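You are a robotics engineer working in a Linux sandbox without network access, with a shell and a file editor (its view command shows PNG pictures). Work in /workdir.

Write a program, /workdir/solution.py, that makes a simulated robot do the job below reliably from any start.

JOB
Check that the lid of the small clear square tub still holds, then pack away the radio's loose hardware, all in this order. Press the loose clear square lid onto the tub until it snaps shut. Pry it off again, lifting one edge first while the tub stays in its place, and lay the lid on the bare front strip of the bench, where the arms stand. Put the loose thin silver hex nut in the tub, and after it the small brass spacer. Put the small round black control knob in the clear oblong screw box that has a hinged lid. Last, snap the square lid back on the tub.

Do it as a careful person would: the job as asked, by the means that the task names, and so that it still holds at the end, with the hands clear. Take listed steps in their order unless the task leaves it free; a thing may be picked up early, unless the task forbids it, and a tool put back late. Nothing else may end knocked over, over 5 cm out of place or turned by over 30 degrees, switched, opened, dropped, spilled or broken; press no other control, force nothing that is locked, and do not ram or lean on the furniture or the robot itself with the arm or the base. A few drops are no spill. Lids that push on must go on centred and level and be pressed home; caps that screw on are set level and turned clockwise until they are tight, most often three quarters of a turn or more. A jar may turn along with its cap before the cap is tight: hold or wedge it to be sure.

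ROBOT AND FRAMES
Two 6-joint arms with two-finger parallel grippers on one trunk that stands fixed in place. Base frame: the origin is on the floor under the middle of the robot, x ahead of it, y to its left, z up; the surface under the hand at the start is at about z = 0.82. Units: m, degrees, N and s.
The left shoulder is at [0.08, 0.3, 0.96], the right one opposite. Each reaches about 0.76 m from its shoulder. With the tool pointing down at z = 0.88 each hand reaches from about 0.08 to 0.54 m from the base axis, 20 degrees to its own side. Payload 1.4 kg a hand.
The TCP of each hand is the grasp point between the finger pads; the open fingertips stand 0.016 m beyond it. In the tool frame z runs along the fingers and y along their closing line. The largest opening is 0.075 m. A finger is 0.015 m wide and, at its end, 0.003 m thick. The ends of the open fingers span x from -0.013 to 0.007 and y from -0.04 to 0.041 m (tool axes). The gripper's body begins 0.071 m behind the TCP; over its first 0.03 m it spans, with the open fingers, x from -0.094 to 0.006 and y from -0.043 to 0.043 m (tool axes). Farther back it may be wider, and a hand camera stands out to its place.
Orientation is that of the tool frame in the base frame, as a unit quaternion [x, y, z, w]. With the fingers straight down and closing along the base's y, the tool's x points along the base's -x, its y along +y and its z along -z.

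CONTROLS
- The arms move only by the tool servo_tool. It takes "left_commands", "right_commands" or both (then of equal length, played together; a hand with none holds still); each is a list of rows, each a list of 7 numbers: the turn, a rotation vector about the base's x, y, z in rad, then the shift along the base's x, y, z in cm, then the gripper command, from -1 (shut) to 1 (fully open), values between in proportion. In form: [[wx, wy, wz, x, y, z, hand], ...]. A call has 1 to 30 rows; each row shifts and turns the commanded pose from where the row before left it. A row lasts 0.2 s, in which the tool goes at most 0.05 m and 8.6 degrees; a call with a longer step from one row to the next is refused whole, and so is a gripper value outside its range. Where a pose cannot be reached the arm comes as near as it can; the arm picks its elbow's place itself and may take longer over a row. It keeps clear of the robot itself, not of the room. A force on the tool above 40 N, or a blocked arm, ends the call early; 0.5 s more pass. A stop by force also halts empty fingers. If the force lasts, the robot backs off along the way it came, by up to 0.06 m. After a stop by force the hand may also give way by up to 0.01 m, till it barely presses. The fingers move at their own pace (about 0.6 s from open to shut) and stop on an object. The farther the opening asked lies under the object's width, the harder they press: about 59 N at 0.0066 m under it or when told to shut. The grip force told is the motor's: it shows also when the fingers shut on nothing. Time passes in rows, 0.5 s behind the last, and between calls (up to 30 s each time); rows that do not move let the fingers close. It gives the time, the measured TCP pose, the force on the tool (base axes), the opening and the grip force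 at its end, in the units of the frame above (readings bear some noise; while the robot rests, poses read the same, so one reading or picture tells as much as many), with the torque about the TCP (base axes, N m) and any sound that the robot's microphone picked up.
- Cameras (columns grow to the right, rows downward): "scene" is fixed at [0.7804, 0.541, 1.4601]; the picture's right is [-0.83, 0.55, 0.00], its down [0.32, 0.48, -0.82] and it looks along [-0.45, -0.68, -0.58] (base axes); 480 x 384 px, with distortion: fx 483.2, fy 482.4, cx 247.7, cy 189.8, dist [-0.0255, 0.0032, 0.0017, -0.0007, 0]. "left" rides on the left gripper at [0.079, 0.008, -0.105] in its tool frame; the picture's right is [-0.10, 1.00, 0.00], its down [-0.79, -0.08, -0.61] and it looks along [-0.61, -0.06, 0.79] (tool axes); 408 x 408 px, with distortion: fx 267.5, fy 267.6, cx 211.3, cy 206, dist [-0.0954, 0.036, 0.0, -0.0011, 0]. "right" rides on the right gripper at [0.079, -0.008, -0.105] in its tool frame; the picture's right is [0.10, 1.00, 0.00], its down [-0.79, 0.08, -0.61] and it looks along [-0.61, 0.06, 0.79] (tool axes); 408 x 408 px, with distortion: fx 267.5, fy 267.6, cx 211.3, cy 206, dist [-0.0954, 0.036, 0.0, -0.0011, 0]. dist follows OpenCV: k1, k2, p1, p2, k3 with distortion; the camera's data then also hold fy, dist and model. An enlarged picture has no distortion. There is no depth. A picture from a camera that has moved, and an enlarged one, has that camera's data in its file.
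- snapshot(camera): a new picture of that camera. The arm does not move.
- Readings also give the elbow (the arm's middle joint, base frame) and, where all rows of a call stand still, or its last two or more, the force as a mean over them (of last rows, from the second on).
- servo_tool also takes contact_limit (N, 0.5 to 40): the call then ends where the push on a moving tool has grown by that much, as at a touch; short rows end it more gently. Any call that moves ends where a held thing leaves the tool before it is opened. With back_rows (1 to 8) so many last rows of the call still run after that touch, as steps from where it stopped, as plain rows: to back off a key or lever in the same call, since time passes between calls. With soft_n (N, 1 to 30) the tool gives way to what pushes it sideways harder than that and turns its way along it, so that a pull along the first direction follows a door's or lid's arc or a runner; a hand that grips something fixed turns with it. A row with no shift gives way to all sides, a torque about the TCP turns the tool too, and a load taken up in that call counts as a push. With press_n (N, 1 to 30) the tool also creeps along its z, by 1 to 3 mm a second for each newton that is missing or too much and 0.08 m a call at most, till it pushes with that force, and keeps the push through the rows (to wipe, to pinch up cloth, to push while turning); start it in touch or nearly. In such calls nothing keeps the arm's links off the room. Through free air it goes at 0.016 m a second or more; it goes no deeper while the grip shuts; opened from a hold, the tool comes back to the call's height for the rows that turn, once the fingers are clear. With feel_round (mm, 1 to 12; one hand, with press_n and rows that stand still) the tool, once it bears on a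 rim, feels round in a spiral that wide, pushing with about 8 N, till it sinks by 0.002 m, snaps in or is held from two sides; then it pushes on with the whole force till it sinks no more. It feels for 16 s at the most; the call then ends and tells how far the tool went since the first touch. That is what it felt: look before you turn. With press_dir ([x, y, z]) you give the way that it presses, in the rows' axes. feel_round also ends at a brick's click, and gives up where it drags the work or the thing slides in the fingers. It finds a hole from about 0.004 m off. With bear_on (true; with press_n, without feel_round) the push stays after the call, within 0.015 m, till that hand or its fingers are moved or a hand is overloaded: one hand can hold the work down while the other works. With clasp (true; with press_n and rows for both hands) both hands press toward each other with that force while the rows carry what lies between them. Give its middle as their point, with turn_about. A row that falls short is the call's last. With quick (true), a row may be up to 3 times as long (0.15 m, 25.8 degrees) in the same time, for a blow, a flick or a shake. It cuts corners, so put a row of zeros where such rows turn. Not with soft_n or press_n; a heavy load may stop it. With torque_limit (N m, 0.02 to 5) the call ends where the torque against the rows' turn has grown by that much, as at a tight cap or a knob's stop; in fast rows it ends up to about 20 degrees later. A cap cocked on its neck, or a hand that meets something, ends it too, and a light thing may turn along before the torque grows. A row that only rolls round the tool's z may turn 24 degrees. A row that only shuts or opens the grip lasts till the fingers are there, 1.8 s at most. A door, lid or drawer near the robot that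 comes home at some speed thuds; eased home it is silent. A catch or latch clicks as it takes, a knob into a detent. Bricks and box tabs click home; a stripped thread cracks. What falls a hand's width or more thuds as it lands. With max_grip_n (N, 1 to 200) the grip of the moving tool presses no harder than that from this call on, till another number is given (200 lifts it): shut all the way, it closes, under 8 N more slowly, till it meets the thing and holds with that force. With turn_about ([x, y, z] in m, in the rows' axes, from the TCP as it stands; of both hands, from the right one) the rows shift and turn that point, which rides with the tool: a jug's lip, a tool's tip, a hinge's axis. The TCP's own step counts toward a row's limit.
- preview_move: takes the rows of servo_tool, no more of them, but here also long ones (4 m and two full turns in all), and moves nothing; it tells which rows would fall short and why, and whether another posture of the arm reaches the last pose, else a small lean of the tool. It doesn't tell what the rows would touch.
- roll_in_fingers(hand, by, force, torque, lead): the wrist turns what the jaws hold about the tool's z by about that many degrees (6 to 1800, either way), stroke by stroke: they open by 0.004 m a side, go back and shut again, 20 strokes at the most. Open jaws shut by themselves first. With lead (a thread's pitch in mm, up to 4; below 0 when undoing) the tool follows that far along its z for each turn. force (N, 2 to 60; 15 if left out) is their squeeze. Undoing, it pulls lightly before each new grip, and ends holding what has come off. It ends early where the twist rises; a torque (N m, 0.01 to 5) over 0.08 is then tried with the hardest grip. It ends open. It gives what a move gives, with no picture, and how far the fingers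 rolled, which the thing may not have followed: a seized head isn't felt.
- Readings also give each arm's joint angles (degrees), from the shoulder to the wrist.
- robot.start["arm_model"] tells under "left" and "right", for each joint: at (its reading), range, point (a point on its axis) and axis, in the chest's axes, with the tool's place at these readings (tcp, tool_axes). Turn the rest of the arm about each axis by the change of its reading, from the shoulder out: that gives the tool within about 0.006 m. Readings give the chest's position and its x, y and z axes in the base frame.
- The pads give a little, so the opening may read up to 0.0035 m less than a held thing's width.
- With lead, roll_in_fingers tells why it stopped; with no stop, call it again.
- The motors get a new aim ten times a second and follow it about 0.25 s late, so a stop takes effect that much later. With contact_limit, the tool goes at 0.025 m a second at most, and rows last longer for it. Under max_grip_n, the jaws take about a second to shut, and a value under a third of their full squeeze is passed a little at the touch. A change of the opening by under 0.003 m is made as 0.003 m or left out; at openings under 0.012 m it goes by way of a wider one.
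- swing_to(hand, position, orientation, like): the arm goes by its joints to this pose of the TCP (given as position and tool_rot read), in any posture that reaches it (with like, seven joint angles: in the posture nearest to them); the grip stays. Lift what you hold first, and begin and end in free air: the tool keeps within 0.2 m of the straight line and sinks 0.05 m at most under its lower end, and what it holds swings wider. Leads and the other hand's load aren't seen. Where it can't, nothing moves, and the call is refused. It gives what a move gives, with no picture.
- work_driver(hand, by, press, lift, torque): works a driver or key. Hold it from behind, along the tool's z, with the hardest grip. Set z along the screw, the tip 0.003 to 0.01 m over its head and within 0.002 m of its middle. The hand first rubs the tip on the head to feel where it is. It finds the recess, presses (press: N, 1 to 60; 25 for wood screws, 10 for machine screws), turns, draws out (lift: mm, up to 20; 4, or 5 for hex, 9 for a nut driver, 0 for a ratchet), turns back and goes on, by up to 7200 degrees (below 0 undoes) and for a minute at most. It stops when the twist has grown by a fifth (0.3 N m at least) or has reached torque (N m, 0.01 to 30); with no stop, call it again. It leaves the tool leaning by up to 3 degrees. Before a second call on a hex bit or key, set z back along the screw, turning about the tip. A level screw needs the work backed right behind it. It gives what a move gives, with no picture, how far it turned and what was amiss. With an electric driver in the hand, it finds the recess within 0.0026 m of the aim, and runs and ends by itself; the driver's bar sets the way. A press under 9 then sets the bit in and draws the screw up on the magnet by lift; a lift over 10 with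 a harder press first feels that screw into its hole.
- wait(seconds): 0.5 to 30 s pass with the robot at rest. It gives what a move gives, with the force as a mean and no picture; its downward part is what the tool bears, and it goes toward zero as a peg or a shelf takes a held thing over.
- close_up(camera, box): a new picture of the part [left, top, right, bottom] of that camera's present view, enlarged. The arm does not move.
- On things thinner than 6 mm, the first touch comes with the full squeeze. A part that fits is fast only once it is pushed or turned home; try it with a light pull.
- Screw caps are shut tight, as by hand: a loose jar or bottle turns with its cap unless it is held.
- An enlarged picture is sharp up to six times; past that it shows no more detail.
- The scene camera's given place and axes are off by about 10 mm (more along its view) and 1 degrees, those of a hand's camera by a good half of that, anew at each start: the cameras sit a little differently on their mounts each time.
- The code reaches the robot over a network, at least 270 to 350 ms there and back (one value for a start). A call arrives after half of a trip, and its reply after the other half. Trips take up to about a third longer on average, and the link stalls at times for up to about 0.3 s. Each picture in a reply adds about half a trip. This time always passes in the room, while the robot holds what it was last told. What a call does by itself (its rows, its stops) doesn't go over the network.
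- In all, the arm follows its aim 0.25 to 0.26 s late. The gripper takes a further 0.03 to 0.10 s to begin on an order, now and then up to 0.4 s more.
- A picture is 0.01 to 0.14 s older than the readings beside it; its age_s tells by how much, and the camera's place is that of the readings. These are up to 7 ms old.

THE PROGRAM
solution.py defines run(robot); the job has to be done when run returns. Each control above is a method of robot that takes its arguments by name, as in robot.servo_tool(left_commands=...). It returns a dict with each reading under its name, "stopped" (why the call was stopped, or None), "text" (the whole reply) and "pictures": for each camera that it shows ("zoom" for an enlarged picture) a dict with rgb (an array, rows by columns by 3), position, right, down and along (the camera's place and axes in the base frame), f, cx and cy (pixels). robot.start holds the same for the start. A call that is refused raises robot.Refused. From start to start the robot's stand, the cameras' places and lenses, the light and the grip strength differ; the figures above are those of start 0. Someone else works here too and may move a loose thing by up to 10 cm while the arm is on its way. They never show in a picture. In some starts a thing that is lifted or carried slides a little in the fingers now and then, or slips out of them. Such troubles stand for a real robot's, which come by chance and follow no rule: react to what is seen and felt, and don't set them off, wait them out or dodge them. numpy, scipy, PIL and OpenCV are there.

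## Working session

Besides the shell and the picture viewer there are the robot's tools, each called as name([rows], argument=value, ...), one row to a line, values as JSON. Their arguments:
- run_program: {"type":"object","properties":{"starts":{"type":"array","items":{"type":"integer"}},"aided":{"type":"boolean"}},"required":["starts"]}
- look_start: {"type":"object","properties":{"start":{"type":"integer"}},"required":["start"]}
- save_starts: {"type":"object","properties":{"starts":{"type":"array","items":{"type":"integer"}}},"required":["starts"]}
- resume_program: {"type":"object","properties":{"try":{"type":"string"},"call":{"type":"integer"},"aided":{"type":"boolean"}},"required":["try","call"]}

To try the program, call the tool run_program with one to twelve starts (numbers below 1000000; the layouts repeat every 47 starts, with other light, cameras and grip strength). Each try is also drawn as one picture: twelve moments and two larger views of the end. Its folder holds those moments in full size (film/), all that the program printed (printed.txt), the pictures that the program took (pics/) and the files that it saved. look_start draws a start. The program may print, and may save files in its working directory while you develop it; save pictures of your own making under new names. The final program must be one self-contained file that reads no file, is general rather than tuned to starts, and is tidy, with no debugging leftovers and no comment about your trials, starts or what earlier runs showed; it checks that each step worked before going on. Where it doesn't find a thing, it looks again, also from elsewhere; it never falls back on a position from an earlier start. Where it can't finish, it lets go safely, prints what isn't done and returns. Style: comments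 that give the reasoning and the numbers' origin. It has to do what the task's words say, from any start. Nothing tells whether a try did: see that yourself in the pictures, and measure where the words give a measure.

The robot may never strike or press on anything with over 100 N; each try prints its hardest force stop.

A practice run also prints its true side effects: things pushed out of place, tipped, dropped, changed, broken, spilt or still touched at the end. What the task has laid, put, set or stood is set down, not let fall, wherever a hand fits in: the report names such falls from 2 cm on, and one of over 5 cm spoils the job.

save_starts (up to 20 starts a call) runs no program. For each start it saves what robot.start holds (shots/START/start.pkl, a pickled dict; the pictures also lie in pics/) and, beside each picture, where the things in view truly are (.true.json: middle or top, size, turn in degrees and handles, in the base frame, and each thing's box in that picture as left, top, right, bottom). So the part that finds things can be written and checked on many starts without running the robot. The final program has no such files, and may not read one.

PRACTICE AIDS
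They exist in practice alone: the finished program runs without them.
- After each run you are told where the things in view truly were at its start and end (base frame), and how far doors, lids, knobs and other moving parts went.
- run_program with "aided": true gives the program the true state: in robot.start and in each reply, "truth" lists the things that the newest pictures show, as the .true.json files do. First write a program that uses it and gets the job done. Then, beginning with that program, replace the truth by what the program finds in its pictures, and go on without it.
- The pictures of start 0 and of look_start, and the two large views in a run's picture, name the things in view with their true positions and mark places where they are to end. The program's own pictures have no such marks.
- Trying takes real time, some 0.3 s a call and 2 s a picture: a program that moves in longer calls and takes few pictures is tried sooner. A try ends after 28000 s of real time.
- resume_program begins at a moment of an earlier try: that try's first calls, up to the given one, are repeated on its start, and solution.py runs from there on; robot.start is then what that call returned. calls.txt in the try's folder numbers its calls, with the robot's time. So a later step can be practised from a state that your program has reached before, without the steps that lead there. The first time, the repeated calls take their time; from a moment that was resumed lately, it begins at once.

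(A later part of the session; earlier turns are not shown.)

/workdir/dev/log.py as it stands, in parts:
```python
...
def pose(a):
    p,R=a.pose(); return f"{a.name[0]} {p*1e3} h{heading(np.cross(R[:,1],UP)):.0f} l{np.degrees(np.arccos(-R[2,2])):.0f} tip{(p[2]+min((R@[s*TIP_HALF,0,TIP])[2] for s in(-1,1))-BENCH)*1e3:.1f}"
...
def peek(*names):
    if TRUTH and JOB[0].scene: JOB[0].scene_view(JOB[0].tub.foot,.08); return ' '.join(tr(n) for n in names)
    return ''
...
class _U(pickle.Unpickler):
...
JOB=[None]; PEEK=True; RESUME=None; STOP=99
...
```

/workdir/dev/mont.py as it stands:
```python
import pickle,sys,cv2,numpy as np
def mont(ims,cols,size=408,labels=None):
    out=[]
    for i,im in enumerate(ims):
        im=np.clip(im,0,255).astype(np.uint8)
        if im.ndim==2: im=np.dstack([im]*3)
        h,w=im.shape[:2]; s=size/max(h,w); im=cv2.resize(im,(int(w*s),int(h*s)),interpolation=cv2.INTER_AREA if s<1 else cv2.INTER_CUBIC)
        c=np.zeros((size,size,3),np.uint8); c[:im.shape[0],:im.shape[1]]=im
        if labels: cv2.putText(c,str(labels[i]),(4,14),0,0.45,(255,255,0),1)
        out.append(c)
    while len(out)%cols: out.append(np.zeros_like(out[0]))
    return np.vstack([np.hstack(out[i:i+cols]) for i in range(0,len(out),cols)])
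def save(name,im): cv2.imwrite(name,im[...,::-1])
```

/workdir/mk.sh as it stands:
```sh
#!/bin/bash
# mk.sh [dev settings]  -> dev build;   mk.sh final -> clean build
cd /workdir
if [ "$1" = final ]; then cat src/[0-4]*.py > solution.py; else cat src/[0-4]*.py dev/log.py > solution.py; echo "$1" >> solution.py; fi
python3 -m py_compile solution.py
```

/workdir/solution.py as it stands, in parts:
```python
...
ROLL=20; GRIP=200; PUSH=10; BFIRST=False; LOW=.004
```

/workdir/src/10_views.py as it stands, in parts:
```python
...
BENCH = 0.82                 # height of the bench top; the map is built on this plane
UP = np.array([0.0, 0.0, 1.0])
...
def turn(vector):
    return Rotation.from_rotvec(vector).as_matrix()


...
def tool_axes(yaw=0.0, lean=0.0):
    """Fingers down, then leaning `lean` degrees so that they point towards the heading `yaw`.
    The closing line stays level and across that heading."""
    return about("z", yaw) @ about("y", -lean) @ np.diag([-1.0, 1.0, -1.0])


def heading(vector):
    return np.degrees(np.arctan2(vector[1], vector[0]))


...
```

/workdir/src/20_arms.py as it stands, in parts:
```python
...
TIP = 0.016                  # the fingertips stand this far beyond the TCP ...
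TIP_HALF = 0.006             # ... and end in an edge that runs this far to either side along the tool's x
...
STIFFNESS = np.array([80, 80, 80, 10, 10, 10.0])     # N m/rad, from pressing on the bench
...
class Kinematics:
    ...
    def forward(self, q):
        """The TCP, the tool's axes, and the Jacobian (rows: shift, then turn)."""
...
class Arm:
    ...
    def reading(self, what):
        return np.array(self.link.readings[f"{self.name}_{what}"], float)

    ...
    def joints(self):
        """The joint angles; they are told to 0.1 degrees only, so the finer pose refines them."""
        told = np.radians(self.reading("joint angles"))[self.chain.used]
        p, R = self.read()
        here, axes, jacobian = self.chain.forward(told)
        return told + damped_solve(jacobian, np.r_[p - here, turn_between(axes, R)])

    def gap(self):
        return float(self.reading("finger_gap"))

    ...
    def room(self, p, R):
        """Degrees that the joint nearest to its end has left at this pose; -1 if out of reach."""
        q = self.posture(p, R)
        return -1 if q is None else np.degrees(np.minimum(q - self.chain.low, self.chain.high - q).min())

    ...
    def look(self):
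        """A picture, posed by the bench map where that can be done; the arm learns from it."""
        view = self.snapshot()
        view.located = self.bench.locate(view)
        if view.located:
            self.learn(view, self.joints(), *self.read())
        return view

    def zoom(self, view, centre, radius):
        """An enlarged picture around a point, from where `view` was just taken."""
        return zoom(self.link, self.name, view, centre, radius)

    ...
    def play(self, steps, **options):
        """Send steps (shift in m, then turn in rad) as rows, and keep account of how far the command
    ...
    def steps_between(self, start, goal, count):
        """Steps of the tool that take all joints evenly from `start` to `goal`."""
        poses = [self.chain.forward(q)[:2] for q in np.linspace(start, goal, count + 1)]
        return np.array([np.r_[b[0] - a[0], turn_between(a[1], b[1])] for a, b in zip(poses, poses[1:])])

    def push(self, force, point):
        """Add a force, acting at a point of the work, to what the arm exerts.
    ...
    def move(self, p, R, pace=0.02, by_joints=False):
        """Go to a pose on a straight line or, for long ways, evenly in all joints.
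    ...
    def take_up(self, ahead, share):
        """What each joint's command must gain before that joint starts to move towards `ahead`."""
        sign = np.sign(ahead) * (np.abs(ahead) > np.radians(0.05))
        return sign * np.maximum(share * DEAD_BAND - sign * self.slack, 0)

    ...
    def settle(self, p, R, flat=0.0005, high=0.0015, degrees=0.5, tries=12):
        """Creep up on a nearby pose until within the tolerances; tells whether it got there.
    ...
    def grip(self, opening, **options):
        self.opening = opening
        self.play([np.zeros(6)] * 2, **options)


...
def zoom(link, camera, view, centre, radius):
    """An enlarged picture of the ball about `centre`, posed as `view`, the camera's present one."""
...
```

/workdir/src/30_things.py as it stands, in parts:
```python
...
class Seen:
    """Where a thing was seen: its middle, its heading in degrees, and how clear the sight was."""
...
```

```bash
cd /workdir; head -12 runs/020_start24/printed.txt | cut -c1-220; ls runs/020_start24/pics; python3 - <<'EOF'
from PIL import Image
import glob
fs=sorted(glob.glob('runs/020_start24/pics/*zoom.png'))
ims=[Image.open(f).convert('RGB') for f in fs]
print([i.size for i in ims])
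sel=[ims[0],ims[4],ims[5],ims[6]]
w,h=sel[0].size
m=Image.new('RGB',(2*w,2*h))
for k,i in enumerate(sel): m.paste(i.resize((w,h)),((k%2)*w,(k//2)*h))
m.save('m0.png')
EOF
```

```text
room 31.155992425085497
   #102 171s settle r True [-0.4  0.3 -0.9] [-0.  -0.7 -0.1]
   #103 172s grip 0 gap 62.1 l [420.6 -10.7 854.1] h-91 l46 tip18.7 F [ 1.4 -0.8  0.2]
   #104 178s grip 0 gap 62.9 r [423.3 -64.8 848.4] h90 l48 tip13.7 F [-3.2 -0.7  0.6]
[true [419. -39. 833.] y-93.0 t1 z[0.82, 0.845]] 58.5
    A [ 1.4 -1.1  0.4] [0.2 1.3 0.1] B [-3.2 -0.7  0.6] [-0.2 -1.3 -0.2] gapA 62.1 gapB 62.9
   #106 180s push r [424.1 -66.  845.6] h90 l48 tip10.9 F [-5.4  0.   9. ]
    A [ 3.2 -1.4 -0.6] [1.1 1.9 0.4] B [-5.4  0.   9. ] [ 0.6 -3.4 -0.8] gapA 62.1 gapB 62.6
   #107 182s swivel [ 0.1  0.6 -0. ] [true [420. -39. 832.] y-92.0 t0 z[0.82, 0.844]] [true [420. -39. 843.] y-91.0 t1 z[0.84, 0.845]]
    A [ 9.5 -5.  -1.8] [ 0.9  6.3 -0.4] B [-3.9 -0.3  9.7] [ 0.6 -5.   0.4] gapA 62.1 gapB 62.6
   #109 184s swivel [-0.  1. -0.] [true [419. -38. 832.] y-91.0 t1 z[0.82, 0.845]] [true [419. -38. 843.] y-90.0 t1 z[0.84, 0.846]]
    A [ 8.5 -3.9 -0.1] [-0.2  9.6 -0.2] B [-2.8  0.4 10.9] [ 1.5 -7.7  1.4] gapA 62.1 gapB 62.6
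121_right.json
121_right.png
129_zoom.json
129_zoom.png
133_zoom.json
133_zoom.png
135_zoom.json
135_zoom.png
137_zoom.json
137_zoom.png
139_zoom.json
139_zoom.png
141_zoom.json
141_zoom.png
144_zoom.json
144_zoom.png
146_zoom.json
146_zoom.png
148_zoom.json
148_zoom.png
150_zoom.json
150_zoom.png
[(480, 384), (480, 384), (480, 384), (480, 384), (480, 384), (480, 384), (480, 384), (480, 384), (480, 384), (480, 384)]
```

View /workdir/m0.png

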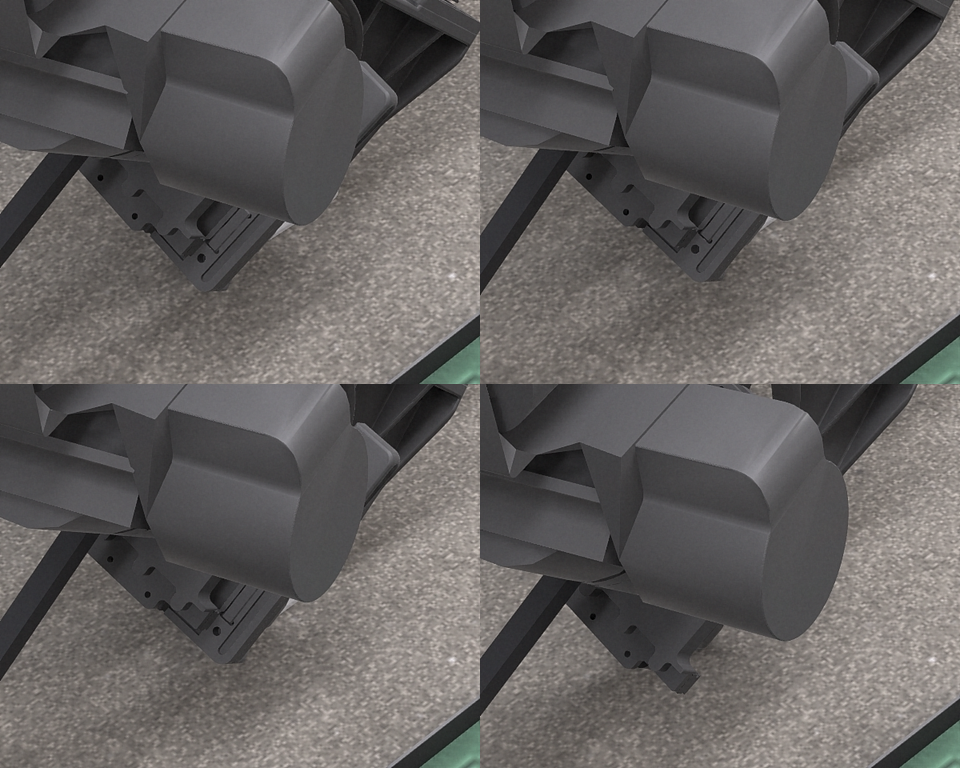

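```bash
cd /workdir; cat > dev/p3.py <<'EOF'
def run(robot):
    u=_U(open('/workdir/runs/018_start24/s2.ck','rb')); u.robot=robot; job,_=u.load(); LINK[0]=job.link; JOB[0]=job; job.link.count=96
    A,B=job.arms; foot=np.array([.4188,-.038,BENCH]); edge=np.array([1.,0,0]); along=np.array([0,1.,0])
    A.slack=np.zeros(6); B.slack=np.zeros(6); job.tub.seen=Seen(foot)
    corner = np.array([TIP_HALF, 0, TIP])
    def hp(roll):
        holder = turn(np.cross(UP, edge) * np.radians(roll)) @ tool_axes(heading(along), 45)
        low, high = edge * 0.03 + UP * LOW, -edge * 0.0315 + UP * 0.0245
        middle = low - holder[:, 1] * ((low - high) @ holder[:, 1]) / 2
        return foot - along * DEEP + middle - holder @ corner, holder
    p,R=hp(ROLL); print('room',B.room(p,R))
    B.move(p,R,pace=.008); B.look(); B.settle(p,R,flat=.001,high=.001,degrees=1)
    def st(): print('    A',pose(A),A.reading('wrist_force'),A.reading('wrist_torque')*10,'B',B.reading('wrist_force'),B.reading('wrist_torque')*10,'gapA %.1f gapB %.1f'%(A.gap()*1e3,B.gap()*1e3))
    if BFIRST: B.grip(0.0,max_grip_n=GRIP); print(peek('tub')); A.grip(0.0,max_grip_n=200)
    else: A.grip(0.0,max_grip_n=200); B.grip(0.0,max_grip_n=GRIP)
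    print(peek('tub'), B.reading('grip_force'))
    st()
    P=foot+edge*LEVER+UP*.022
    B.push(-UP*PUSH,P-along*.01); st(); job.link.heard=''
    for i in range(8):
        B.push(-UP*3,P+along*.01);A.push(UP*3,P+along*.01); st(); print('     ',peek('tub','lid'))
        if 'pop' in job.link.heard: break
EOF
./mk.sh "$(cat dev/p3.py)
ROLL=15; GRIP=30; PUSH=4; BFIRST=False; LOW=.004; DEEP=.015; LEVER=.03"
```

```text
(no output)
```

resume_program(try="018_start24", call=96, aided=true)

```text
start 24: the program crashed; ended at 199 s after 22 calls; force stops 0; side effects: nut tub is still touched; tub lid is still touched; picture: runs/021_start24/film.png
truly, at the start (base frame, m): clear nut tub middle [0.42, -0.04, 0.832], turned -90.0 degrees; thin hex nut middle [0.445, -0.22, 0.821], turned -90.0 degrees; brass spacer middle [0.465, 0.08, 0.823], turned -90.0 degrees; spare control knob middle [0.54, 0.14, 0.827], turned -90.0 degrees; clear screw box middle [0.723, -0.014, 0.834], turned -72.0 degrees; tester's sliding jaw middle [0.584, 0.286, 0.842], slid to -0.0 (shut 0.0, open 0.006); black AA cell middle [0.555, 0.41, 0.829], turned 2.0 degrees; cell tester middle [0.599, 0.32, 0.833], turned -90.0 degrees; purple AA cell middle [0.555, 0.43, 0.829], turned 0.0 degrees; orange AA cell middle [0.555, 0.45, 0.829], turned -2.0 degrees; blue cell tray middle [0.555, 0.46, 0.827], turned -90.0 degrees; clear tub lid middle [0.35, 0.08, 0.822], turned -90.0 degrees; red AA cell middle [0.555, 0.47, 0.829], turned 2.0 degrees; battery pack middle [0.605, -0.207, 0.829], turned -89.0 degrees; back cover middle [0.61, -0.216, 0.824], turned -89.0 degrees; blue AA cell middle [0.555, 0.49, 0.829], turned 0.0 degrees
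truly, at the end (base frame, m): clear nut tub middle [0.419, -0.036, 0.834], turned -92.0 degrees; thin hex nut middle [0.445, -0.22, 0.821], turned -90.0 degrees; brass spacer middle [0.465, 0.08, 0.823], turned -90.0 degrees; spare control knob middle [0.54, 0.14, 0.827], turned -90.0 degrees; clear screw box middle [0.723, -0.014, 0.834], turned -72.0 degrees; clear tub lid middle [0.419, -0.037, 0.844], turned -91.0 degrees; white battery wire middle [0.582, -0.134, 0.842]; black battery wire middle [0.584, -0.134, 0.843]; open radio middle [0.61, -0.044, 0.845], turned -90.0 degrees; battery pack middle [0.605, -0.207, 0.829], turned -89.0 degrees; back cover middle [0.61, -0.216, 0.824], turned -89.0 degrees; silicone work mat middle [0.668, -0.108, 0.822], turned -87.0 degrees; silver hex key middle [0.703, -0.157, 0.822], turned 71.0 degrees; dark hex key middle [0.704, -0.18, 0.822], turned -122.0 degrees; knurled coax adapter middle [0.725, 0.092, 0.843], turned -1.0 degrees; hexagon coax adapter middle [0.727, 0.108, 0.843], turned -179.0 degrees
truly, parts that move: tester's sliding jaw slides from 0 (shut) to 6 (open) mm: -0 at the start, -0 to -0 on the way, -0 at the end
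ush l [419.  -11.2 854.8] h-91 l46 tip19.3 F [-1.1  1.5 -5. ]
    A l [419.  -11.2 854.8] h-91 l46 tip19.3 [-1.1  1.5 -5. ] [-0.1  0.7 -0.2] B [-3.1 -0.5  7.6] [ 0.6 -3.2 -0.1] gapA 62.1 gapB 63.5
      [true [419. -39. 832.] y-92.0 t1 z[0.82, 0.845]] [true [419. -39. 843.] y-92.0 t0 z[0.841, 0.846]]
   #108 184s push r [420.2 -61.1 844.2] h90 l46 tip9.0 F [-0.1 -0.5 10.3]
   #109 186s push l [420.  -11.  855.7] h-91 l46 tip20.3 F [ 1.9 -1.  -5.8]
    A l [420.  -11.  855.7] h-91 l46 tip20.3 [ 1.9 -1.  -5.8] [ 1.9  2.6 -0.7] B [ 0.   0.1 10.7] [ 1.6 -4.2  0.1] gapA 62.1 gapB 63.5
      [true [419. -39. 832.] y-92.0 t1 z[0.82, 0.845]] [true [419. -39. 843.] y-92.0 t0 z[0.841, 0.846]]
   #111 188s push r [420.2 -61.7 843.7] h90 l46 tip8.5 F [ 3.3  1.5 13.3]
   #112 190s push l [421.6 -10.2 856.8] h-91 l46 tip21.4 F [  5.2  -3.7 -10.8]
    A l [421.6 -10.2 856.8] h-91 l46 tip21.4 [  5.2  -3.7 -10.8] [3.3 3.  0.4] B [ 2.6  0.4 13.8] [ 1.4 -5.1  0.1] gapA 62.1 gapB 63.2
      [true [419. -39. 832.] y-92.0 t1 z[0.82, 0.845]] [true [419. -39. 843.] y-92.0 t1 z[0.841, 0.846]]
   #114 192s push r [419.7 -61.7 843. ] h90 l46 tip7.9 F [-2.8 -1.  15.2]
   #115 194s push l [421.5 -11.5 857.7] h-91 l46 tip22.3 F [ -0.5   0.3 -12.5]
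    A l [421.5 -11.5 857.7] h-91 l46 tip22.3 [ -0.5   0.3 -12.5] [ 2.1  2.8 -2.1] B [-1.7 -0.6 15.4] [ 4.4 -5.9  1.3] gapA 62.1 gapB 63.2
      [true [419. -39. 833.] y-93.0 t1 z[0.82, 0.845]] [true [419. -39. 843.] y-92.0 t1 z[0.841, 0.846]]
   #117 196s push r [419.8 -62.3 842.5] h90 l46 tip7.4 F [-1.2 -0.4 19. ]
   #118 198s STOPPED stopped in row 4 (left hand): the arm was blocked; the commanded pose is now the measured one
Traceback (most recent call last):
  File "solution.py", line 1495, in run
    B.push(-UP*3,P+along*.01);A.push(UP*3,P+along*.01); st(); print('     ',peek('tub','lid'))
                              ~~~~~~^^^^^^^^^^^^^^^^^^
  File "solution.py", line 1412, in g
    r=f(*a,**k)
  File "solution.py", line 446, in push
    self.play(steps)
    ~~~~~~~~~^^^^^^^
  File "solution.py", line 422, in play
    raise Failed(f"the {self.name} arm was stopped: {reply['stopped']}")
<run_path>.Failed: the left arm was stopped: stopped in row 4 (left hand): the arm was blocked; the commanded pose is now the measured one
```

```bash
cd /workdir; grep -v " push " runs/021_start24/printed.txt | cut -c1-220
```

```text
room 40.137339205287866
   #100 168s settle r True [-1.   0.3  0.2] [-0.3 -0.4  0. ]
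   #101 170s grip 0 gap 62.1 l [420.3 -10.7 853.9] h-91 l46 tip18.5 F [ 1.8 -0.7 -0.6]
   #102 176s grip 0 gap 63.5 r [421.7 -60.  846.7] h90 l46 tip11.6 F [-0.8  0.   0.5]
[true [419. -40. 833.] y-92.0 t0 z[0.82, 0.845]] 28.4
    A l [419.7 -11.  854.1] h-91 l46 tip18.7 [ 1.3 -1.2 -0.5] [0.1 0.2 0.1] B [-0.8  0.   0.5] [-0.9 -0.8 -0.1] gapA 62.1 gapB 63.5
    A l [419.2 -10.6 853.6] h-91 l46 tip18.2 [ 0.8 -0.3  0.5] [ 0.1  0.4 -0.9] B [-2.7 -0.4  5.2] [ 1.3 -2.6  0.5] gapA 62.1 gapB 63.5
    A l [419.  -11.2 854.8] h-91 l46 tip19.3 [-1.1  1.5 -5. ] [-0.1  0.7 -0.2] B [-3.1 -0.5  7.6] [ 0.6 -3.2 -0.1] gapA 62.1 gapB 63.5
      [true [419. -39. 832.] y-92.0 t1 z[0.82, 0.845]] [true [419. -39. 843.] y-92.0 t0 z[0.841, 0.846]]
    A l [420.  -11.  855.7] h-91 l46 tip20.3 [ 1.9 -1.  -5.8] [ 1.9  2.6 -0.7] B [ 0.   0.1 10.7] [ 1.6 -4.2  0.1] gapA 62.1 gapB 63.5
      [true [419. -39. 832.] y-92.0 t1 z[0.82, 0.845]] [true [419. -39. 843.] y-92.0 t0 z[0.841, 0.846]]
    A l [421.6 -10.2 856.8] h-91 l46 tip21.4 [  5.2  -3.7 -10.8] [3.3 3.  0.4] B [ 2.6  0.4 13.8] [ 1.4 -5.1  0.1] gapA 62.1 gapB 63.2
      [true [419. -39. 832.] y-92.0 t1 z[0.82, 0.845]] [true [419. -39. 843.] y-92.0 t1 z[0.841, 0.846]]
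    A l [421.5 -11.5 857.7] h-91 l46 tip22.3 [ -0.5   0.3 -12.5] [ 2.1  2.8 -2.1] B [-1.7 -0.6 15.4] [ 4.4 -5.9  1.3] gapA 62.1 gapB 63.2
      [true [419. -39. 833.] y-93.0 t1 z[0.82, 0.845]] [true [419. -39. 843.] y-92.0 t1 z[0.841, 0.846]]
   #118 198s STOPPED stopped in row 4 (left hand): the arm was blocked; the commanded pose is now the measured one
Traceback (most recent call last):
  File "solution.py", line 1495, in run
    B.push(-UP*3,P+along*.01);A.push(UP*3,P+along*.01); st(); print('     ',peek('tub','lid'))
                              ~~~~~~^^^^^^^^^^^^^^^^^^
  File "solution.py", line 1412, in g
    r=f(*a,**k)
  File "solution.py", line 446, in push
    self.play(steps)
    ~~~~~~~~~^^^^^^^
  File "solution.py", line 422, in play
    raise Failed(f"the {self.name} arm was stopped: {reply['stopped']}")
<run_path>.Failed: the left arm was stopped: stopped in row 4 (left hand): the arm was blocked; the commanded pose is now the measured one
```

```bash
cd /workdir; cat > dev/p4.py <<'EOF'
def wrench(a,force,point,torque):
    q = a.joints()
    wind = np.r_[force, np.cross(point - a.pose()[0], force)+torque] @ a.chain.forward(q)[2] / STIFFNESS
    wind += np.clip(a.take_up(wind, 1.0), -np.abs(wind), np.abs(wind))
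    steps = a.steps_between(q + a.slack, q + a.slack + wind, 3)
    a.wound += list(steps); a.play(steps)
def run(robot):
    u=_U(open('/workdir/runs/018_start24/s2.ck','rb')); u.robot=robot; job,_=u.load(); LINK[0]=job.link; JOB[0]=job; job.link.count=96
    A,B=job.arms; foot=np.array([.4188,-.038,BENCH]); edge=np.array([1.,0,0]); along=np.array([0,1.,0])
    A.slack=np.zeros(6); B.slack=np.zeros(6); job.tub.seen=Seen(foot)
    corner = np.array([TIP_HALF, 0, TIP])
    def hp(roll):
        holder = turn(np.cross(UP, edge) * np.radians(roll)) @ tool_axes(heading(along), 45)
        low, high = edge * 0.03 + UP * LOW, -edge * 0.0315 + UP * 0.0245
        middle = low - holder[:, 1] * ((low - high) @ holder[:, 1]) / 2
        return foot - along * DEEP + middle - holder @ corner, holder
    p,R=hp(ROLL); print('room',B.room(p,R))
    B.move(p,R,pace=.008); B.look(); B.settle(p,R,flat=.001,high=.001,degrees=1)
    def st(): print('    A',pose(A),A.reading('wrist_force'),A.reading('wrist_torque')*10,'B',B.reading('wrist_force'),B.reading('wrist_torque')*10,'gapA %.1f gapB %.1f'%(A.gap()*1e3,B.gap()*1e3))
    if BFIRST: B.grip(0.0,max_grip_n=GRIP); print(peek('tub')); A.grip(0.0,max_grip_n=200)
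    else: A.grip(0.0,max_grip_n=200); B.grip(0.0,max_grip_n=GRIP)
    print(peek('tub'), B.reading('grip_force'))
    st()
    P=foot+edge*LEVER+UP*.022; ax=np.cross(edge,UP); job.link.heard=''
    if PUSH: B.push(-UP*PUSH,P-along*.01); st()
    for i in range(N):
        F=UP*DF*(i<NF)
        wrench(B,-F,P,-ax*DT); wrench(A,F,P,ax*DT); st(); print('     ',peek('tub','lid'))
        if 'pop' in job.link.heard: break
EOF
./mk.sh "$(cat dev/p4.py)
ROLL=12; GRIP=35; PUSH=0; BFIRST=False; LOW=.005; DEEP=.015; LEVER=.03; N=10; DT=.2; DF=0; NF=0"
```

```text
(no output)
```

resume_program(try="018_start24", call=96, aided=true)

```text
start 24: the program ran to its end; ended at 203 s after 29 calls; force stops 0; side effects: nut tub is still touched; tub lid is still touched; picture: runs/022_start24/film.png
truly, at the start (base frame, m): clear nut tub middle [0.42, -0.04, 0.832], turned -90.0 degrees; thin hex nut middle [0.445, -0.22, 0.821], turned -90.0 degrees; brass spacer middle [0.465, 0.08, 0.823], turned -90.0 degrees; spare control knob middle [0.54, 0.14, 0.827], turned -90.0 degrees; clear screw box middle [0.723, -0.014, 0.834], turned -72.0 degrees; tester's sliding jaw middle [0.584, 0.286, 0.842], slid to -0.0 (shut 0.0, open 0.006); black AA cell middle [0.555, 0.41, 0.829], turned 2.0 degrees; cell tester middle [0.599, 0.32, 0.833], turned -90.0 degrees; purple AA cell middle [0.555, 0.43, 0.829], turned 0.0 degrees; orange AA cell middle [0.555, 0.45, 0.829], turned -2.0 degrees; blue cell tray middle [0.555, 0.46, 0.827], turned -90.0 degrees; clear tub lid middle [0.35, 0.08, 0.822], turned -90.0 degrees; red AA cell middle [0.555, 0.47, 0.829], turned 2.0 degrees; battery pack middle [0.605, -0.207, 0.829], turned -89.0 degrees; back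 cover middle [0.61, -0.216, 0.824], turned -89.0 degrees; blue AA cell middle [0.555, 0.49, 0.829], turned 0.0 degrees
truly, at the end (base frame, m): clear nut tub middle [0.417, -0.039, 0.833], turned -94.0 degrees; thin hex nut middle [0.445, -0.22, 0.821], turned -90.0 degrees; brass spacer middle [0.465, 0.08, 0.823], turned -90.0 degrees; spare control knob middle [0.54, 0.14, 0.827], turned -90.0 degrees; clear screw box middle [0.723, -0.014, 0.834], turned -72.0 degrees; clear tub lid middle [0.419, -0.04, 0.847], turned -94.0 degrees; white battery wire middle [0.582, -0.134, 0.842]; black battery wire middle [0.584, -0.134, 0.843]; open radio middle [0.61, -0.044, 0.845], turned -90.0 degrees; battery pack middle [0.605, -0.207, 0.829], turned -89.0 degrees; back cover middle [0.61, -0.216, 0.824], turned -89.0 degrees; silicone work mat middle [0.668, -0.108, 0.822], turned -87.0 degrees; silver hex key middle [0.703, -0.157, 0.822], turned 71.0 degrees; dark hex key middle [0.704, -0.18, 0.822], turned -122.0 degrees; knurled coax adapter middle [0.725, 0.092, 0.843], turned -1.0 degrees; hexagon coax adapter middle [0.727, 0.108, 0.843], turned -179.0 degrees
truly, parts that move: tester's sliding jaw slides from 0 (shut) to 6 (open) mm: -0 at the start, -0 to -0 on the way, -0 at the end
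room 41.99057199217594
   #101 169s settle r True [0.7 0.6 0.7] [ 0.2 -1.  -0.3]
   #102 171s grip 0 gap 62.3 l [418.2 -10.3 852.5] h-91 l46 tip17.1 F [ 1.7 -0.7 -0.4]
   #103 177s grip 0 gap 62.3 r [420.7 -60.4 847. ] h89 l46 tip11.8 F [-0.5 -1.6  1. ]
[true [419. -38. 832.] y-91.0 t0 z[0.82, 0.844]] 34.4
    A l [418.5 -10.5 852.6] h-91 l46 tip17.2 [1.4 0.  0.5] [-1.2 -0.5 -0.9] B [-0.5 -1.6  1. ] [ 0.5  0.5 -0.2] gapA 62.3 gapB 62.3
    A l [419.   -9.8 852.8] h-91 l46 tip17.4 [-1.   0.   0.4] [-1.1  1.4 -0.3] B [ 0.6 -0.6  1.4] [-0.1 -2.   0.5] gapA 62.3 gapB 62.3
      [true [419. -38. 832.] y-91.0 t0 z[0.82, 0.844]] [true [419. -38. 843.] y-91.0 t0 z[0.841, 0.845]]
    A l [418.9  -9.6 853.1] h-91 l46 tip17.7 [-1.3 -0.2 -0.8] [-0.7  3.2  0. ] B [1.6 0.1 2.4] [ 0.3 -3.2  0.6] gapA 62.3 gapB 62.3
      [true [418. -38. 832.] y-91.0 t0 z[0.82, 0.844]] [true [418. -38. 843.] y-91.0 t0 z[0.841, 0.846]]
    A l [419.3  -9.2 853.7] h-91 l46 tip18.3 [ 4.8 -1.7 -0.9] [0.6 5.4 0.6] B [-0.4 -0.6  0.4] [-0.4 -5.2 -0.9] gapA 62.3 gapB 62.3
      [true [418. -37. 832.] y-91.0 t0 z[0.82, 0.845]] [true [418. -37. 843.] y-91.0 t0 z[0.841, 0.846]]
    A l [419.3  -9.1 853.5] h-91 l46 tip18.1 [-2.1 -0.1 -1.6] [-0.4  6.   0.5] B [1.3 0.3 1.3] [-0.8 -6.3 -0.5] gapA 62.3 gapB 62.1
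      [true [418. -37. 832.] y-91.0 t1 z[0.82, 0.845]] [true [418. -37. 843.] y-91.0 t0 z[0.841, 0.846]]
    A l [419.8  -8.4 853.9] h-91 l45 tip18.3 [ 0.4 -0.9 -0.7] [0.9 8.6 0.6] B [ 1.8 -0.5  1.1] [-0.4 -8.1 -0.5] gapA 62.3 gapB 62.1
      [true [418. -37. 833.] y-92.0 t1 z[0.82, 0.845]] [true [418. -37. 843.] y-91.0 t0 z[0.841, 0.846]]
    A l [419.9  -8.4 853.8] h-91 l45 tip18.3 [-1.8  1.  -2.4] [0.4 9.6 0.9] B [3.5 0.7 1.7] [ -1.  -10.   -0.3] gapA 62.3 gapB 62.1
      [true [418. -37. 833.] y-92.0 t1 z[0.82, 0.845]] [true [418. -37. 843.] y-91.0 t0 z[0.841, 0.846]]
   #123 201s HEARD pop
    A l [422.7 -10.2 856.7] h-94 l46 tip21.2 [-1.5  0.4 -0.2] [ 1.5  4.5 -0.3] B [-0.5 -0.7  1.5] [ 0.6 -4.3 -1.1] gapA 62.3 gapB 60.9
      [true [417. -39. 833.] y-94.0 t3 z[0.82, 0.847]] [true [419. -40. 847.] y-94.0 t3 z[0.843, 0.851]]
```

```bash
cd /workdir; grep -v " push " runs/022_start24/printed.txt | cut -c1-220
```

```text
room 41.99057199217594
   #101 169s settle r True [0.7 0.6 0.7] [ 0.2 -1.  -0.3]
   #102 171s grip 0 gap 62.3 l [418.2 -10.3 852.5] h-91 l46 tip17.1 F [ 1.7 -0.7 -0.4]
   #103 177s grip 0 gap 62.3 r [420.7 -60.4 847. ] h89 l46 tip11.8 F [-0.5 -1.6  1. ]
[true [419. -38. 832.] y-91.0 t0 z[0.82, 0.844]] 34.4
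    A l [418.5 -10.5 852.6] h-91 l46 tip17.2 [1.4 0.  0.5] [-1.2 -0.5 -0.9] B [-0.5 -1.6  1. ] [ 0.5  0.5 -0.2] gapA 62.3 gapB 62.3
    A l [419.   -9.8 852.8] h-91 l46 tip17.4 [-1.   0.   0.4] [-1.1  1.4 -0.3] B [ 0.6 -0.6  1.4] [-0.1 -2.   0.5] gapA 62.3 gapB 62.3
      [true [419. -38. 832.] y-91.0 t0 z[0.82, 0.844]] [true [419. -38. 843.] y-91.0 t0 z[0.841, 0.845]]
    A l [418.9  -9.6 853.1] h-91 l46 tip17.7 [-1.3 -0.2 -0.8] [-0.7  3.2  0. ] B [1.6 0.1 2.4] [ 0.3 -3.2  0.6] gapA 62.3 gapB 62.3
      [true [418. -38. 832.] y-91.0 t0 z[0.82, 0.844]] [true [418. -38. 843.] y-91.0 t0 z[0.841, 0.846]]
    A l [419.3  -9.2 853.7] h-91 l46 tip18.3 [ 4.8 -1.7 -0.9] [0.6 5.4 0.6] B [-0.4 -0.6  0.4] [-0.4 -5.2 -0.9] gapA 62.3 gapB 62.3
      [true [418. -37. 832.] y-91.0 t0 z[0.82, 0.845]] [true [418. -37. 843.] y-91.0 t0 z[0.841, 0.846]]
    A l [419.3  -9.1 853.5] h-91 l46 tip18.1 [-2.1 -0.1 -1.6] [-0.4  6.   0.5] B [1.3 0.3 1.3] [-0.8 -6.3 -0.5] gapA 62.3 gapB 62.1
      [true [418. -37. 832.] y-91.0 t1 z[0.82, 0.845]] [true [418. -37. 843.] y-91.0 t0 z[0.841, 0.846]]
    A l [419.8  -8.4 853.9] h-91 l45 tip18.3 [ 0.4 -0.9 -0.7] [0.9 8.6 0.6] B [ 1.8 -0.5  1.1] [-0.4 -8.1 -0.5] gapA 62.3 gapB 62.1
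      [true [418. -37. 833.] y-92.0 t1 z[0.82, 0.845]] [true [418. -37. 843.] y-91.0 t0 z[0.841, 0.846]]
    A l [419.9  -8.4 853.8] h-91 l45 tip18.3 [-1.8  1.  -2.4] [0.4 9.6 0.9] B [3.5 0.7 1.7] [ -1.  -10.   -0.3] gapA 62.3 gapB 62.1
      [true [418. -37. 833.] y-92.0 t1 z[0.82, 0.845]] [true [418. -37. 843.] y-91.0 t0 z[0.841, 0.846]]
   #123 201s HEARD pop
    A l [422.7 -10.2 856.7] h-94 l46 tip21.2 [-1.5  0.4 -0.2] [ 1.5  4.5 -0.3] B [-0.5 -0.7  1.5] [ 0.6 -4.3 -1.1] gapA 62.3 gapB 60.9
      [true [417. -39. 833.] y-94.0 t3 z[0.82, 0.847]] [true [419. -40. 847.] y-94.0 t3 z[0.843, 0.851]]
```

```bash
cd /workdir; ./mk.sh "$(cat dev/p4.py)
ROLL=16; GRIP=35; PUSH=0; BFIRST=False; LOW=.005; DEEP=.015; LEVER=.03; N=10; DT=.2; DF=0; NF=0"
```

```text
(no output)
```

resume_program(try="018_start24", call=96, aided=true)

```text
start 24: the program ran to its end; ended at 204 s after 30 calls; force stops 0; side effects: nut tub is still touched; tub lid is still touched; picture: runs/023_start24/film.png
truly, at the start (base frame, m): clear nut tub middle [0.42, -0.04, 0.832], turned -90.0 degrees; thin hex nut middle [0.445, -0.22, 0.821], turned -90.0 degrees; brass spacer middle [0.465, 0.08, 0.823], turned -90.0 degrees; spare control knob middle [0.54, 0.14, 0.827], turned -90.0 degrees; clear screw box middle [0.723, -0.014, 0.834], turned -72.0 degrees; tester's sliding jaw middle [0.584, 0.286, 0.842], slid to -0.0 (shut 0.0, open 0.006); black AA cell middle [0.555, 0.41, 0.829], turned 2.0 degrees; cell tester middle [0.599, 0.32, 0.833], turned -90.0 degrees; purple AA cell middle [0.555, 0.43, 0.829], turned 0.0 degrees; orange AA cell middle [0.555, 0.45, 0.829], turned -2.0 degrees; blue cell tray middle [0.555, 0.46, 0.827], turned -90.0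 degrees; clear tub lid middle [0.35, 0.08, 0.822], turned -90.0 degrees; red AA cell middle [0.555, 0.47, 0.829], turned 2.0 degrees; battery pack middle [0.605, -0.207, 0.829], turned -89.0 degrees; back cover middle [0.61, -0.216, 0.824], turned -89.0 degrees; blue AA cell middle [0.555, 0.49, 0.829], turned 0.0 degrees
truly, at the end (base frame, m): clear nut tub middle [0.417, -0.043, 0.834], turned -96.0 degrees; thin hex nut middle [0.445, -0.22, 0.821], turned -90.0 degrees; brass spacer middle [0.465, 0.08, 0.823], turned -90.0 degrees; spare control knob middle [0.54, 0.14, 0.827], turned -90.0 degrees; clear screw box middle [0.723, -0.014, 0.834], turned -72.0 degrees; clear tub lid middle [0.42, -0.043, 0.848], turned -95.0 degrees; white battery wire middle [0.582, -0.134, 0.842]; black battery wire middle [0.584, -0.134, 0.843]; open radio middle [0.61, -0.044, 0.845], turned -90.0 degrees; battery pack middle [0.605, -0.207, 0.829], turned -89.0 degrees; back cover middle [0.61, -0.216, 0.824], turned -89.0 degrees; silicone work mat middle [0.668, -0.108, 0.822], turned -87.0 degrees; silver hex key middle [0.703, -0.157, 0.822], turned 71.0 degrees; dark hex key middle [0.704, -0.18, 0.822], turned -122.0 degrees; knurled coax adapter middle [0.725, 0.092, 0.843], turned -1.0 degrees; hexagon coax adapter middle [0.727, 0.108, 0.843], turned -179.0 degrees
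truly, parts that move: tester's sliding jaw slides from 0 (shut) to 6 (open) mm: -0 at the start, -0 to -0 on the way, -0 at the end
room 38.27982005183752
   #102 170s settle r True [-0.8 -0.2  0.3] [ 0.1 -0.4  0.1]
   #103 172s grip 0 gap 62.1 l [420.5 -11.1 854. ] h-91 l46 tip18.6 F [ 3.2 -1.1  1.3]
   #104 178s grip 0 gap 63.2 r [422.  -60.1 848.1] h90 l47 tip13.1 F [ 2.3 -0.1  0.7]
[true [420. -39. 833.] y-92.0 t0 z[0.821, 0.845]] 33.8
    A l [419.9 -11.2 854.1] h-91 l46 tip18.7 [ 1.9 -1.2  0.4] [ 0.1 -0.1  0.2] B [ 2.3 -0.1  0.7] [-0.5 -0.7 -0.5] gapA 62.1 gapB 63.2
    A l [420.2 -11.  854.3] h-91 l46 tip18.9 [ 1.2  0.  -1.9] [-0.5  2.2 -1.1] B [-0.2 -1.7  1.1] [-0.9 -2.1  0.8] gapA 62.1 gapB 63.2
      [true [420. -39. 833.] y-92.0 t0 z[0.821, 0.845]] [true [420. -39. 844.] y-92.0 t0 z[0.841, 0.846]]
    A l [420.5 -10.5 854.3] h-91 l46 tip18.9 [ 0.4  0.  -1.3] [-0.8  3.4 -1.1] B [1.4 0.3 2.1] [-0.7 -3.6  0.2] gapA 62.1 gapB 63.2
      [true [420. -39. 833.] y-92.0 t0 z[0.821, 0.845]] [true [420. -39. 844.] y-92.0 t0 z[0.841, 0.846]]
    A l [420.8 -10.  854.5] h-91 l46 tip19.0 [ 5.  -0.8 -0.9] [0.7 6.8 0.1] B [-0.5 -0.9 -0.3] [-0.5 -5.9  0. ] gapA 62.1 gapB 63.2
      [true [419. -38. 833.] y-92.0 t0 z[0.82, 0.845]] [true [420. -38. 843.] y-92.0 t0 z[0.841, 0.846]]
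    A l [421.3  -9.7 854.8] h-91 l46 tip19.4 [ 4.2 -2.1 -1. ] [0.7 8.3 0.1] B [0.  0.2 1. ] [-0.8 -8.4  0.1] gapA 62.1 gapB 63.2
      [true [419. -38. 833.] y-92.0 t0 z[0.82, 0.845]] [true [420. -38. 843.] y-92.0 t0 z[0.841, 0.846]]
    A l [421.4  -9.5 854.8] h-91 l46 tip19.4 [-1.3  1.3 -1.5] [-0.4  8.1  0.5] B [0.2 0.6 1. ] [-1.4 -9.5 -0.2] gapA 62.1 gapB 63.2
      [true [419. -38. 833.] y-92.0 t0 z[0.82, 0.845]] [true [419. -38. 844.] y-92.0 t0 z[0.841, 0.846]]
    A l [421.4  -9.7 854.8] h-91 l45 tip19.3 [ 1.1  0.1 -1.1] [-0.2 11.2 -0.4] B [-1.6 -0.7  0.3] [ -0.3 -10.9  -0.3] gapA 62.1 gapB 63.2
      [true [419. -38. 833.] y-92.0 t1 z[0.82, 0.845]] [true [419. -38. 844.] y-92.0 t0 z[0.841, 0.846]]
   #124 202s HEARD pop
    A l [424.1 -13.1 858.7] h-94 l46 tip23.2 [-3.1  0.6 -0.9] [ 0.4  2.7 -1.5] B [ 3.8 -0.8  1.6] [-0.2 -2.9 -0.2] gapA 62.1 gapB 60.9
      [true [417. -43. 834.] y-96.0 t4 z[0.82, 0.848]] [true [420. -43. 848.] y-95.0 t3 z[0.844, 0.852]]
```

```bash
cd /workdir; grep -v " push " runs/023_start24/printed.txt | cut -c1-220 | tail -12
```

```text
      [true [420. -39. 833.] y-92.0 t0 z[0.821, 0.845]] [true [420. -39. 844.] y-92.0 t0 z[0.841, 0.846]]
    A l [420.8 -10.  854.5] h-91 l46 tip19.0 [ 5.  -0.8 -0.9] [0.7 6.8 0.1] B [-0.5 -0.9 -0.3] [-0.5 -5.9  0. ] gapA 62.1 gapB 63.2
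      [true [419. -38. 833.] y-92.0 t0 z[0.82, 0.845]] [true [420. -38. 843.] y-92.0 t0 z[0.841, 0.846]]
    A l [421.3  -9.7 854.8] h-91 l46 tip19.4 [ 4.2 -2.1 -1. ] [0.7 8.3 0.1] B [0.  0.2 1. ] [-0.8 -8.4  0.1] gapA 62.1 gapB 63.2
      [true [419. -38. 833.] y-92.0 t0 z[0.82, 0.845]] [true [420. -38. 843.] y-92.0 t0 z[0.841, 0.846]]
    A l [421.4  -9.5 854.8] h-91 l46 tip19.4 [-1.3  1.3 -1.5] [-0.4  8.1  0.5] B [0.2 0.6 1. ] [-1.4 -9.5 -0.2] gapA 62.1 gapB 63.2
      [true [419. -38. 833.] y-92.0 t0 z[0.82, 0.845]] [true [419. -38. 844.] y-92.0 t0 z[0.841, 0.846]]
    A l [421.4  -9.7 854.8] h-91 l45 tip19.3 [ 1.1  0.1 -1.1] [-0.2 11.2 -0.4] B [-1.6 -0.7  0.3] [ -0.3 -10.9  -0.3] gapA 62.1 gapB 63.2
      [true [419. -38. 833.] y-92.0 t1 z[0.82, 0.845]] [true [419. -38. 844.] y-92.0 t0 z[0.841, 0.846]]
   #124 202s HEARD pop
    A l [424.1 -13.1 858.7] h-94 l46 tip23.2 [-3.1  0.6 -0.9] [ 0.4  2.7 -1.5] B [ 3.8 -0.8  1.6] [-0.2 -2.9 -0.2] gapA 62.1 gapB 60.9
      [true [417. -43. 834.] y-96.0 t4 z[0.82, 0.848]] [true [420. -43. 848.] y-95.0 t3 z[0.844, 0.852]]
```

```bash
cd /workdir; ls runs; for r in runs/00*; do echo $r; grep -h -i "nut tub" $r/printed.txt | cut -c1-150 | awk '!s[$0]++' | head -4; done 2>/dev/null | head -70; cat dev/load.py dev/reach3.py
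```

```text
002_start1
005_start4
006_start4
006_start9
007_start4
008_start3
009_start3
010_start1
011_start0
011_start12
011_start16
011_start24
011_start3
012_start24
013_start24
014_start24
015_start24
016_start24
017_start24
018_start24
019_start24
020_start24
021_start24
022_start24
023_start24
runs/002_start1
runs/005_start4
runs/006_start4
runs/006_start9
runs/007_start4
runs/008_start3
runs/009_start3
import sys,pickle,glob
sys.path.insert(0,'/workdir/dev')
from mont import *
for f in sorted(glob.glob('/workdir/src/[0-4]*.py')): exec(compile(open(f).read(),f,'exec'))
np.set_printoptions(precision=2, suppress=True, linewidth=170)
def V(r):
    v=View.__new__(View); v.rgb=r['rgb'].astype(np.float32); v.gray=v.rgb.mean(2); v.K=r['K']; v.dist=r['dist']; v.R=r['R'].copy(); v.t=r['t'].copy(); v.told=r['told']; return v
def recs(run):
    d=pickle.load(open(glob.glob(f'/workdir/runs/{run}*/rec.pkl')[0],'rb'))
    for r in d['rec']:
        if r['rgb'].ndim<3: r['rgb']=cv2.imdecode(r['rgb'],1)
    return d
import json
def true_things(s):
    T={}
    for c in('scene','left','right'):
        d=json.load(open(f'/workdir/shots/{s}/pics/000_{c}.true.json'))
        for t in d['things']: T[t['name']]=t
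    off=np.array(T['clear nut tub']['centre'])-[.42,-.04,.832]
    for k,c in (('clear tub lid',[.35,.08,.822]),('thin hex nut',[.445,-.22,.821])): T.setdefault(k,dict(centre=list(off+c)))
    return T
s=open('/workdir/dev/reach2.py').read(); exec(s[:s.index('for dx,dy')])
from scipy.optimize import differential_evolution
def fkv(C,Q):
    R=np.tile(np.eye(3),(len(Q),1,1)); t=np.zeros((len(Q),3))
    for j in range(6):
        S=turn(C.axes[j]*(Q[:,j]-C.at[j])[:,None]); t=t+np.einsum('nij,nj->ni',R,C.points[j]-S@C.points[j]); R=R@S
    return R@C.tcp+t,R@C.tool
def sd(P,c,h,yaw):
    d=np.abs((P-c)@about('z',yaw))-h
    return (np.linalg.norm(np.maximum(d,0),axis=-1)+np.minimum(d.max(-1),0)).min(-1)
dx,dy=.05,0
box=np.array([.723+dx,-.014+dy,.834]); rad=np.array([.61+dx,-.044+dy,.845])
for h,rr in (('left',(-114,-40)),('left',(-40,40)),('left',(40,114)),('right',(-114,114))):
  for kk,elb,mg in (((0,0,.014),9,.008),((0,0,.014),3,.005)):
    C=K[h]; lim=np.radians([(5,35),(65,100),(15+elb,45),(-30,50),(45,135),rr])
    def parts(Q):
        p,R=fkv(C,Q); P=np.einsum('nij,mj->nmi',R,H)+p[:,None]; k=p+R@kk; kb=(k-box)@Rb
        walls=np.min([sd(P,box+Rb@c,hh,-72) for c,hh in [([0,.0275,0],[.0405,.001,.0125]),([0,-.0275,0],[.0405,.001,.0125]),([.0395,0,0],[.001,.0285,.0125]),([-.0395,0,0],[.001,.0285,.0125]),([0,.038,.042],[.0405,.006,.03])]],axis=0)
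        return k,kb,R,np.c_[sd(P,rad+[0,-.0075,0],[.0835,.0475,.0235],-90)-mg,sd(P,rad+[-.023,.08,0],[.011,.008,.012],-90)-mg,sd(P,rad+[.14,.177,-.003],[.06,.042,.023],-90)-mg,walls-.005,P[...,2].min(1)-.829,.0385-.0085-.006-abs(kb[:,0]),.0265-.0085-.006-abs(kb[:,1])]
    def f(Q):
        k,_,_,c=parts(Q.T); return k[:,2]+8*np.maximum(-c,0).sum(1)
    r=differential_evolution(f,lim,vectorized=True,updating='deferred',popsize=15,maxiter=150,tol=1e-5,polish=False,seed=1)
    k,kb,R,c=[a[0] for a in parts(r.x[None])]
    print(f"{h} {elb} {mg} fall {k[2]*1e3-823-8:.0f} q {np.degrees(r.x).round()} kb {(kb*1e3).round()} tilt {np.degrees(np.arccos(-R[2,2])):.0f} head {np.degrees(np.arctan2(R[1,2],R[0,2])):.0f} x {R[:,0]} c {(c*1e3).round()}",flush=True)
```

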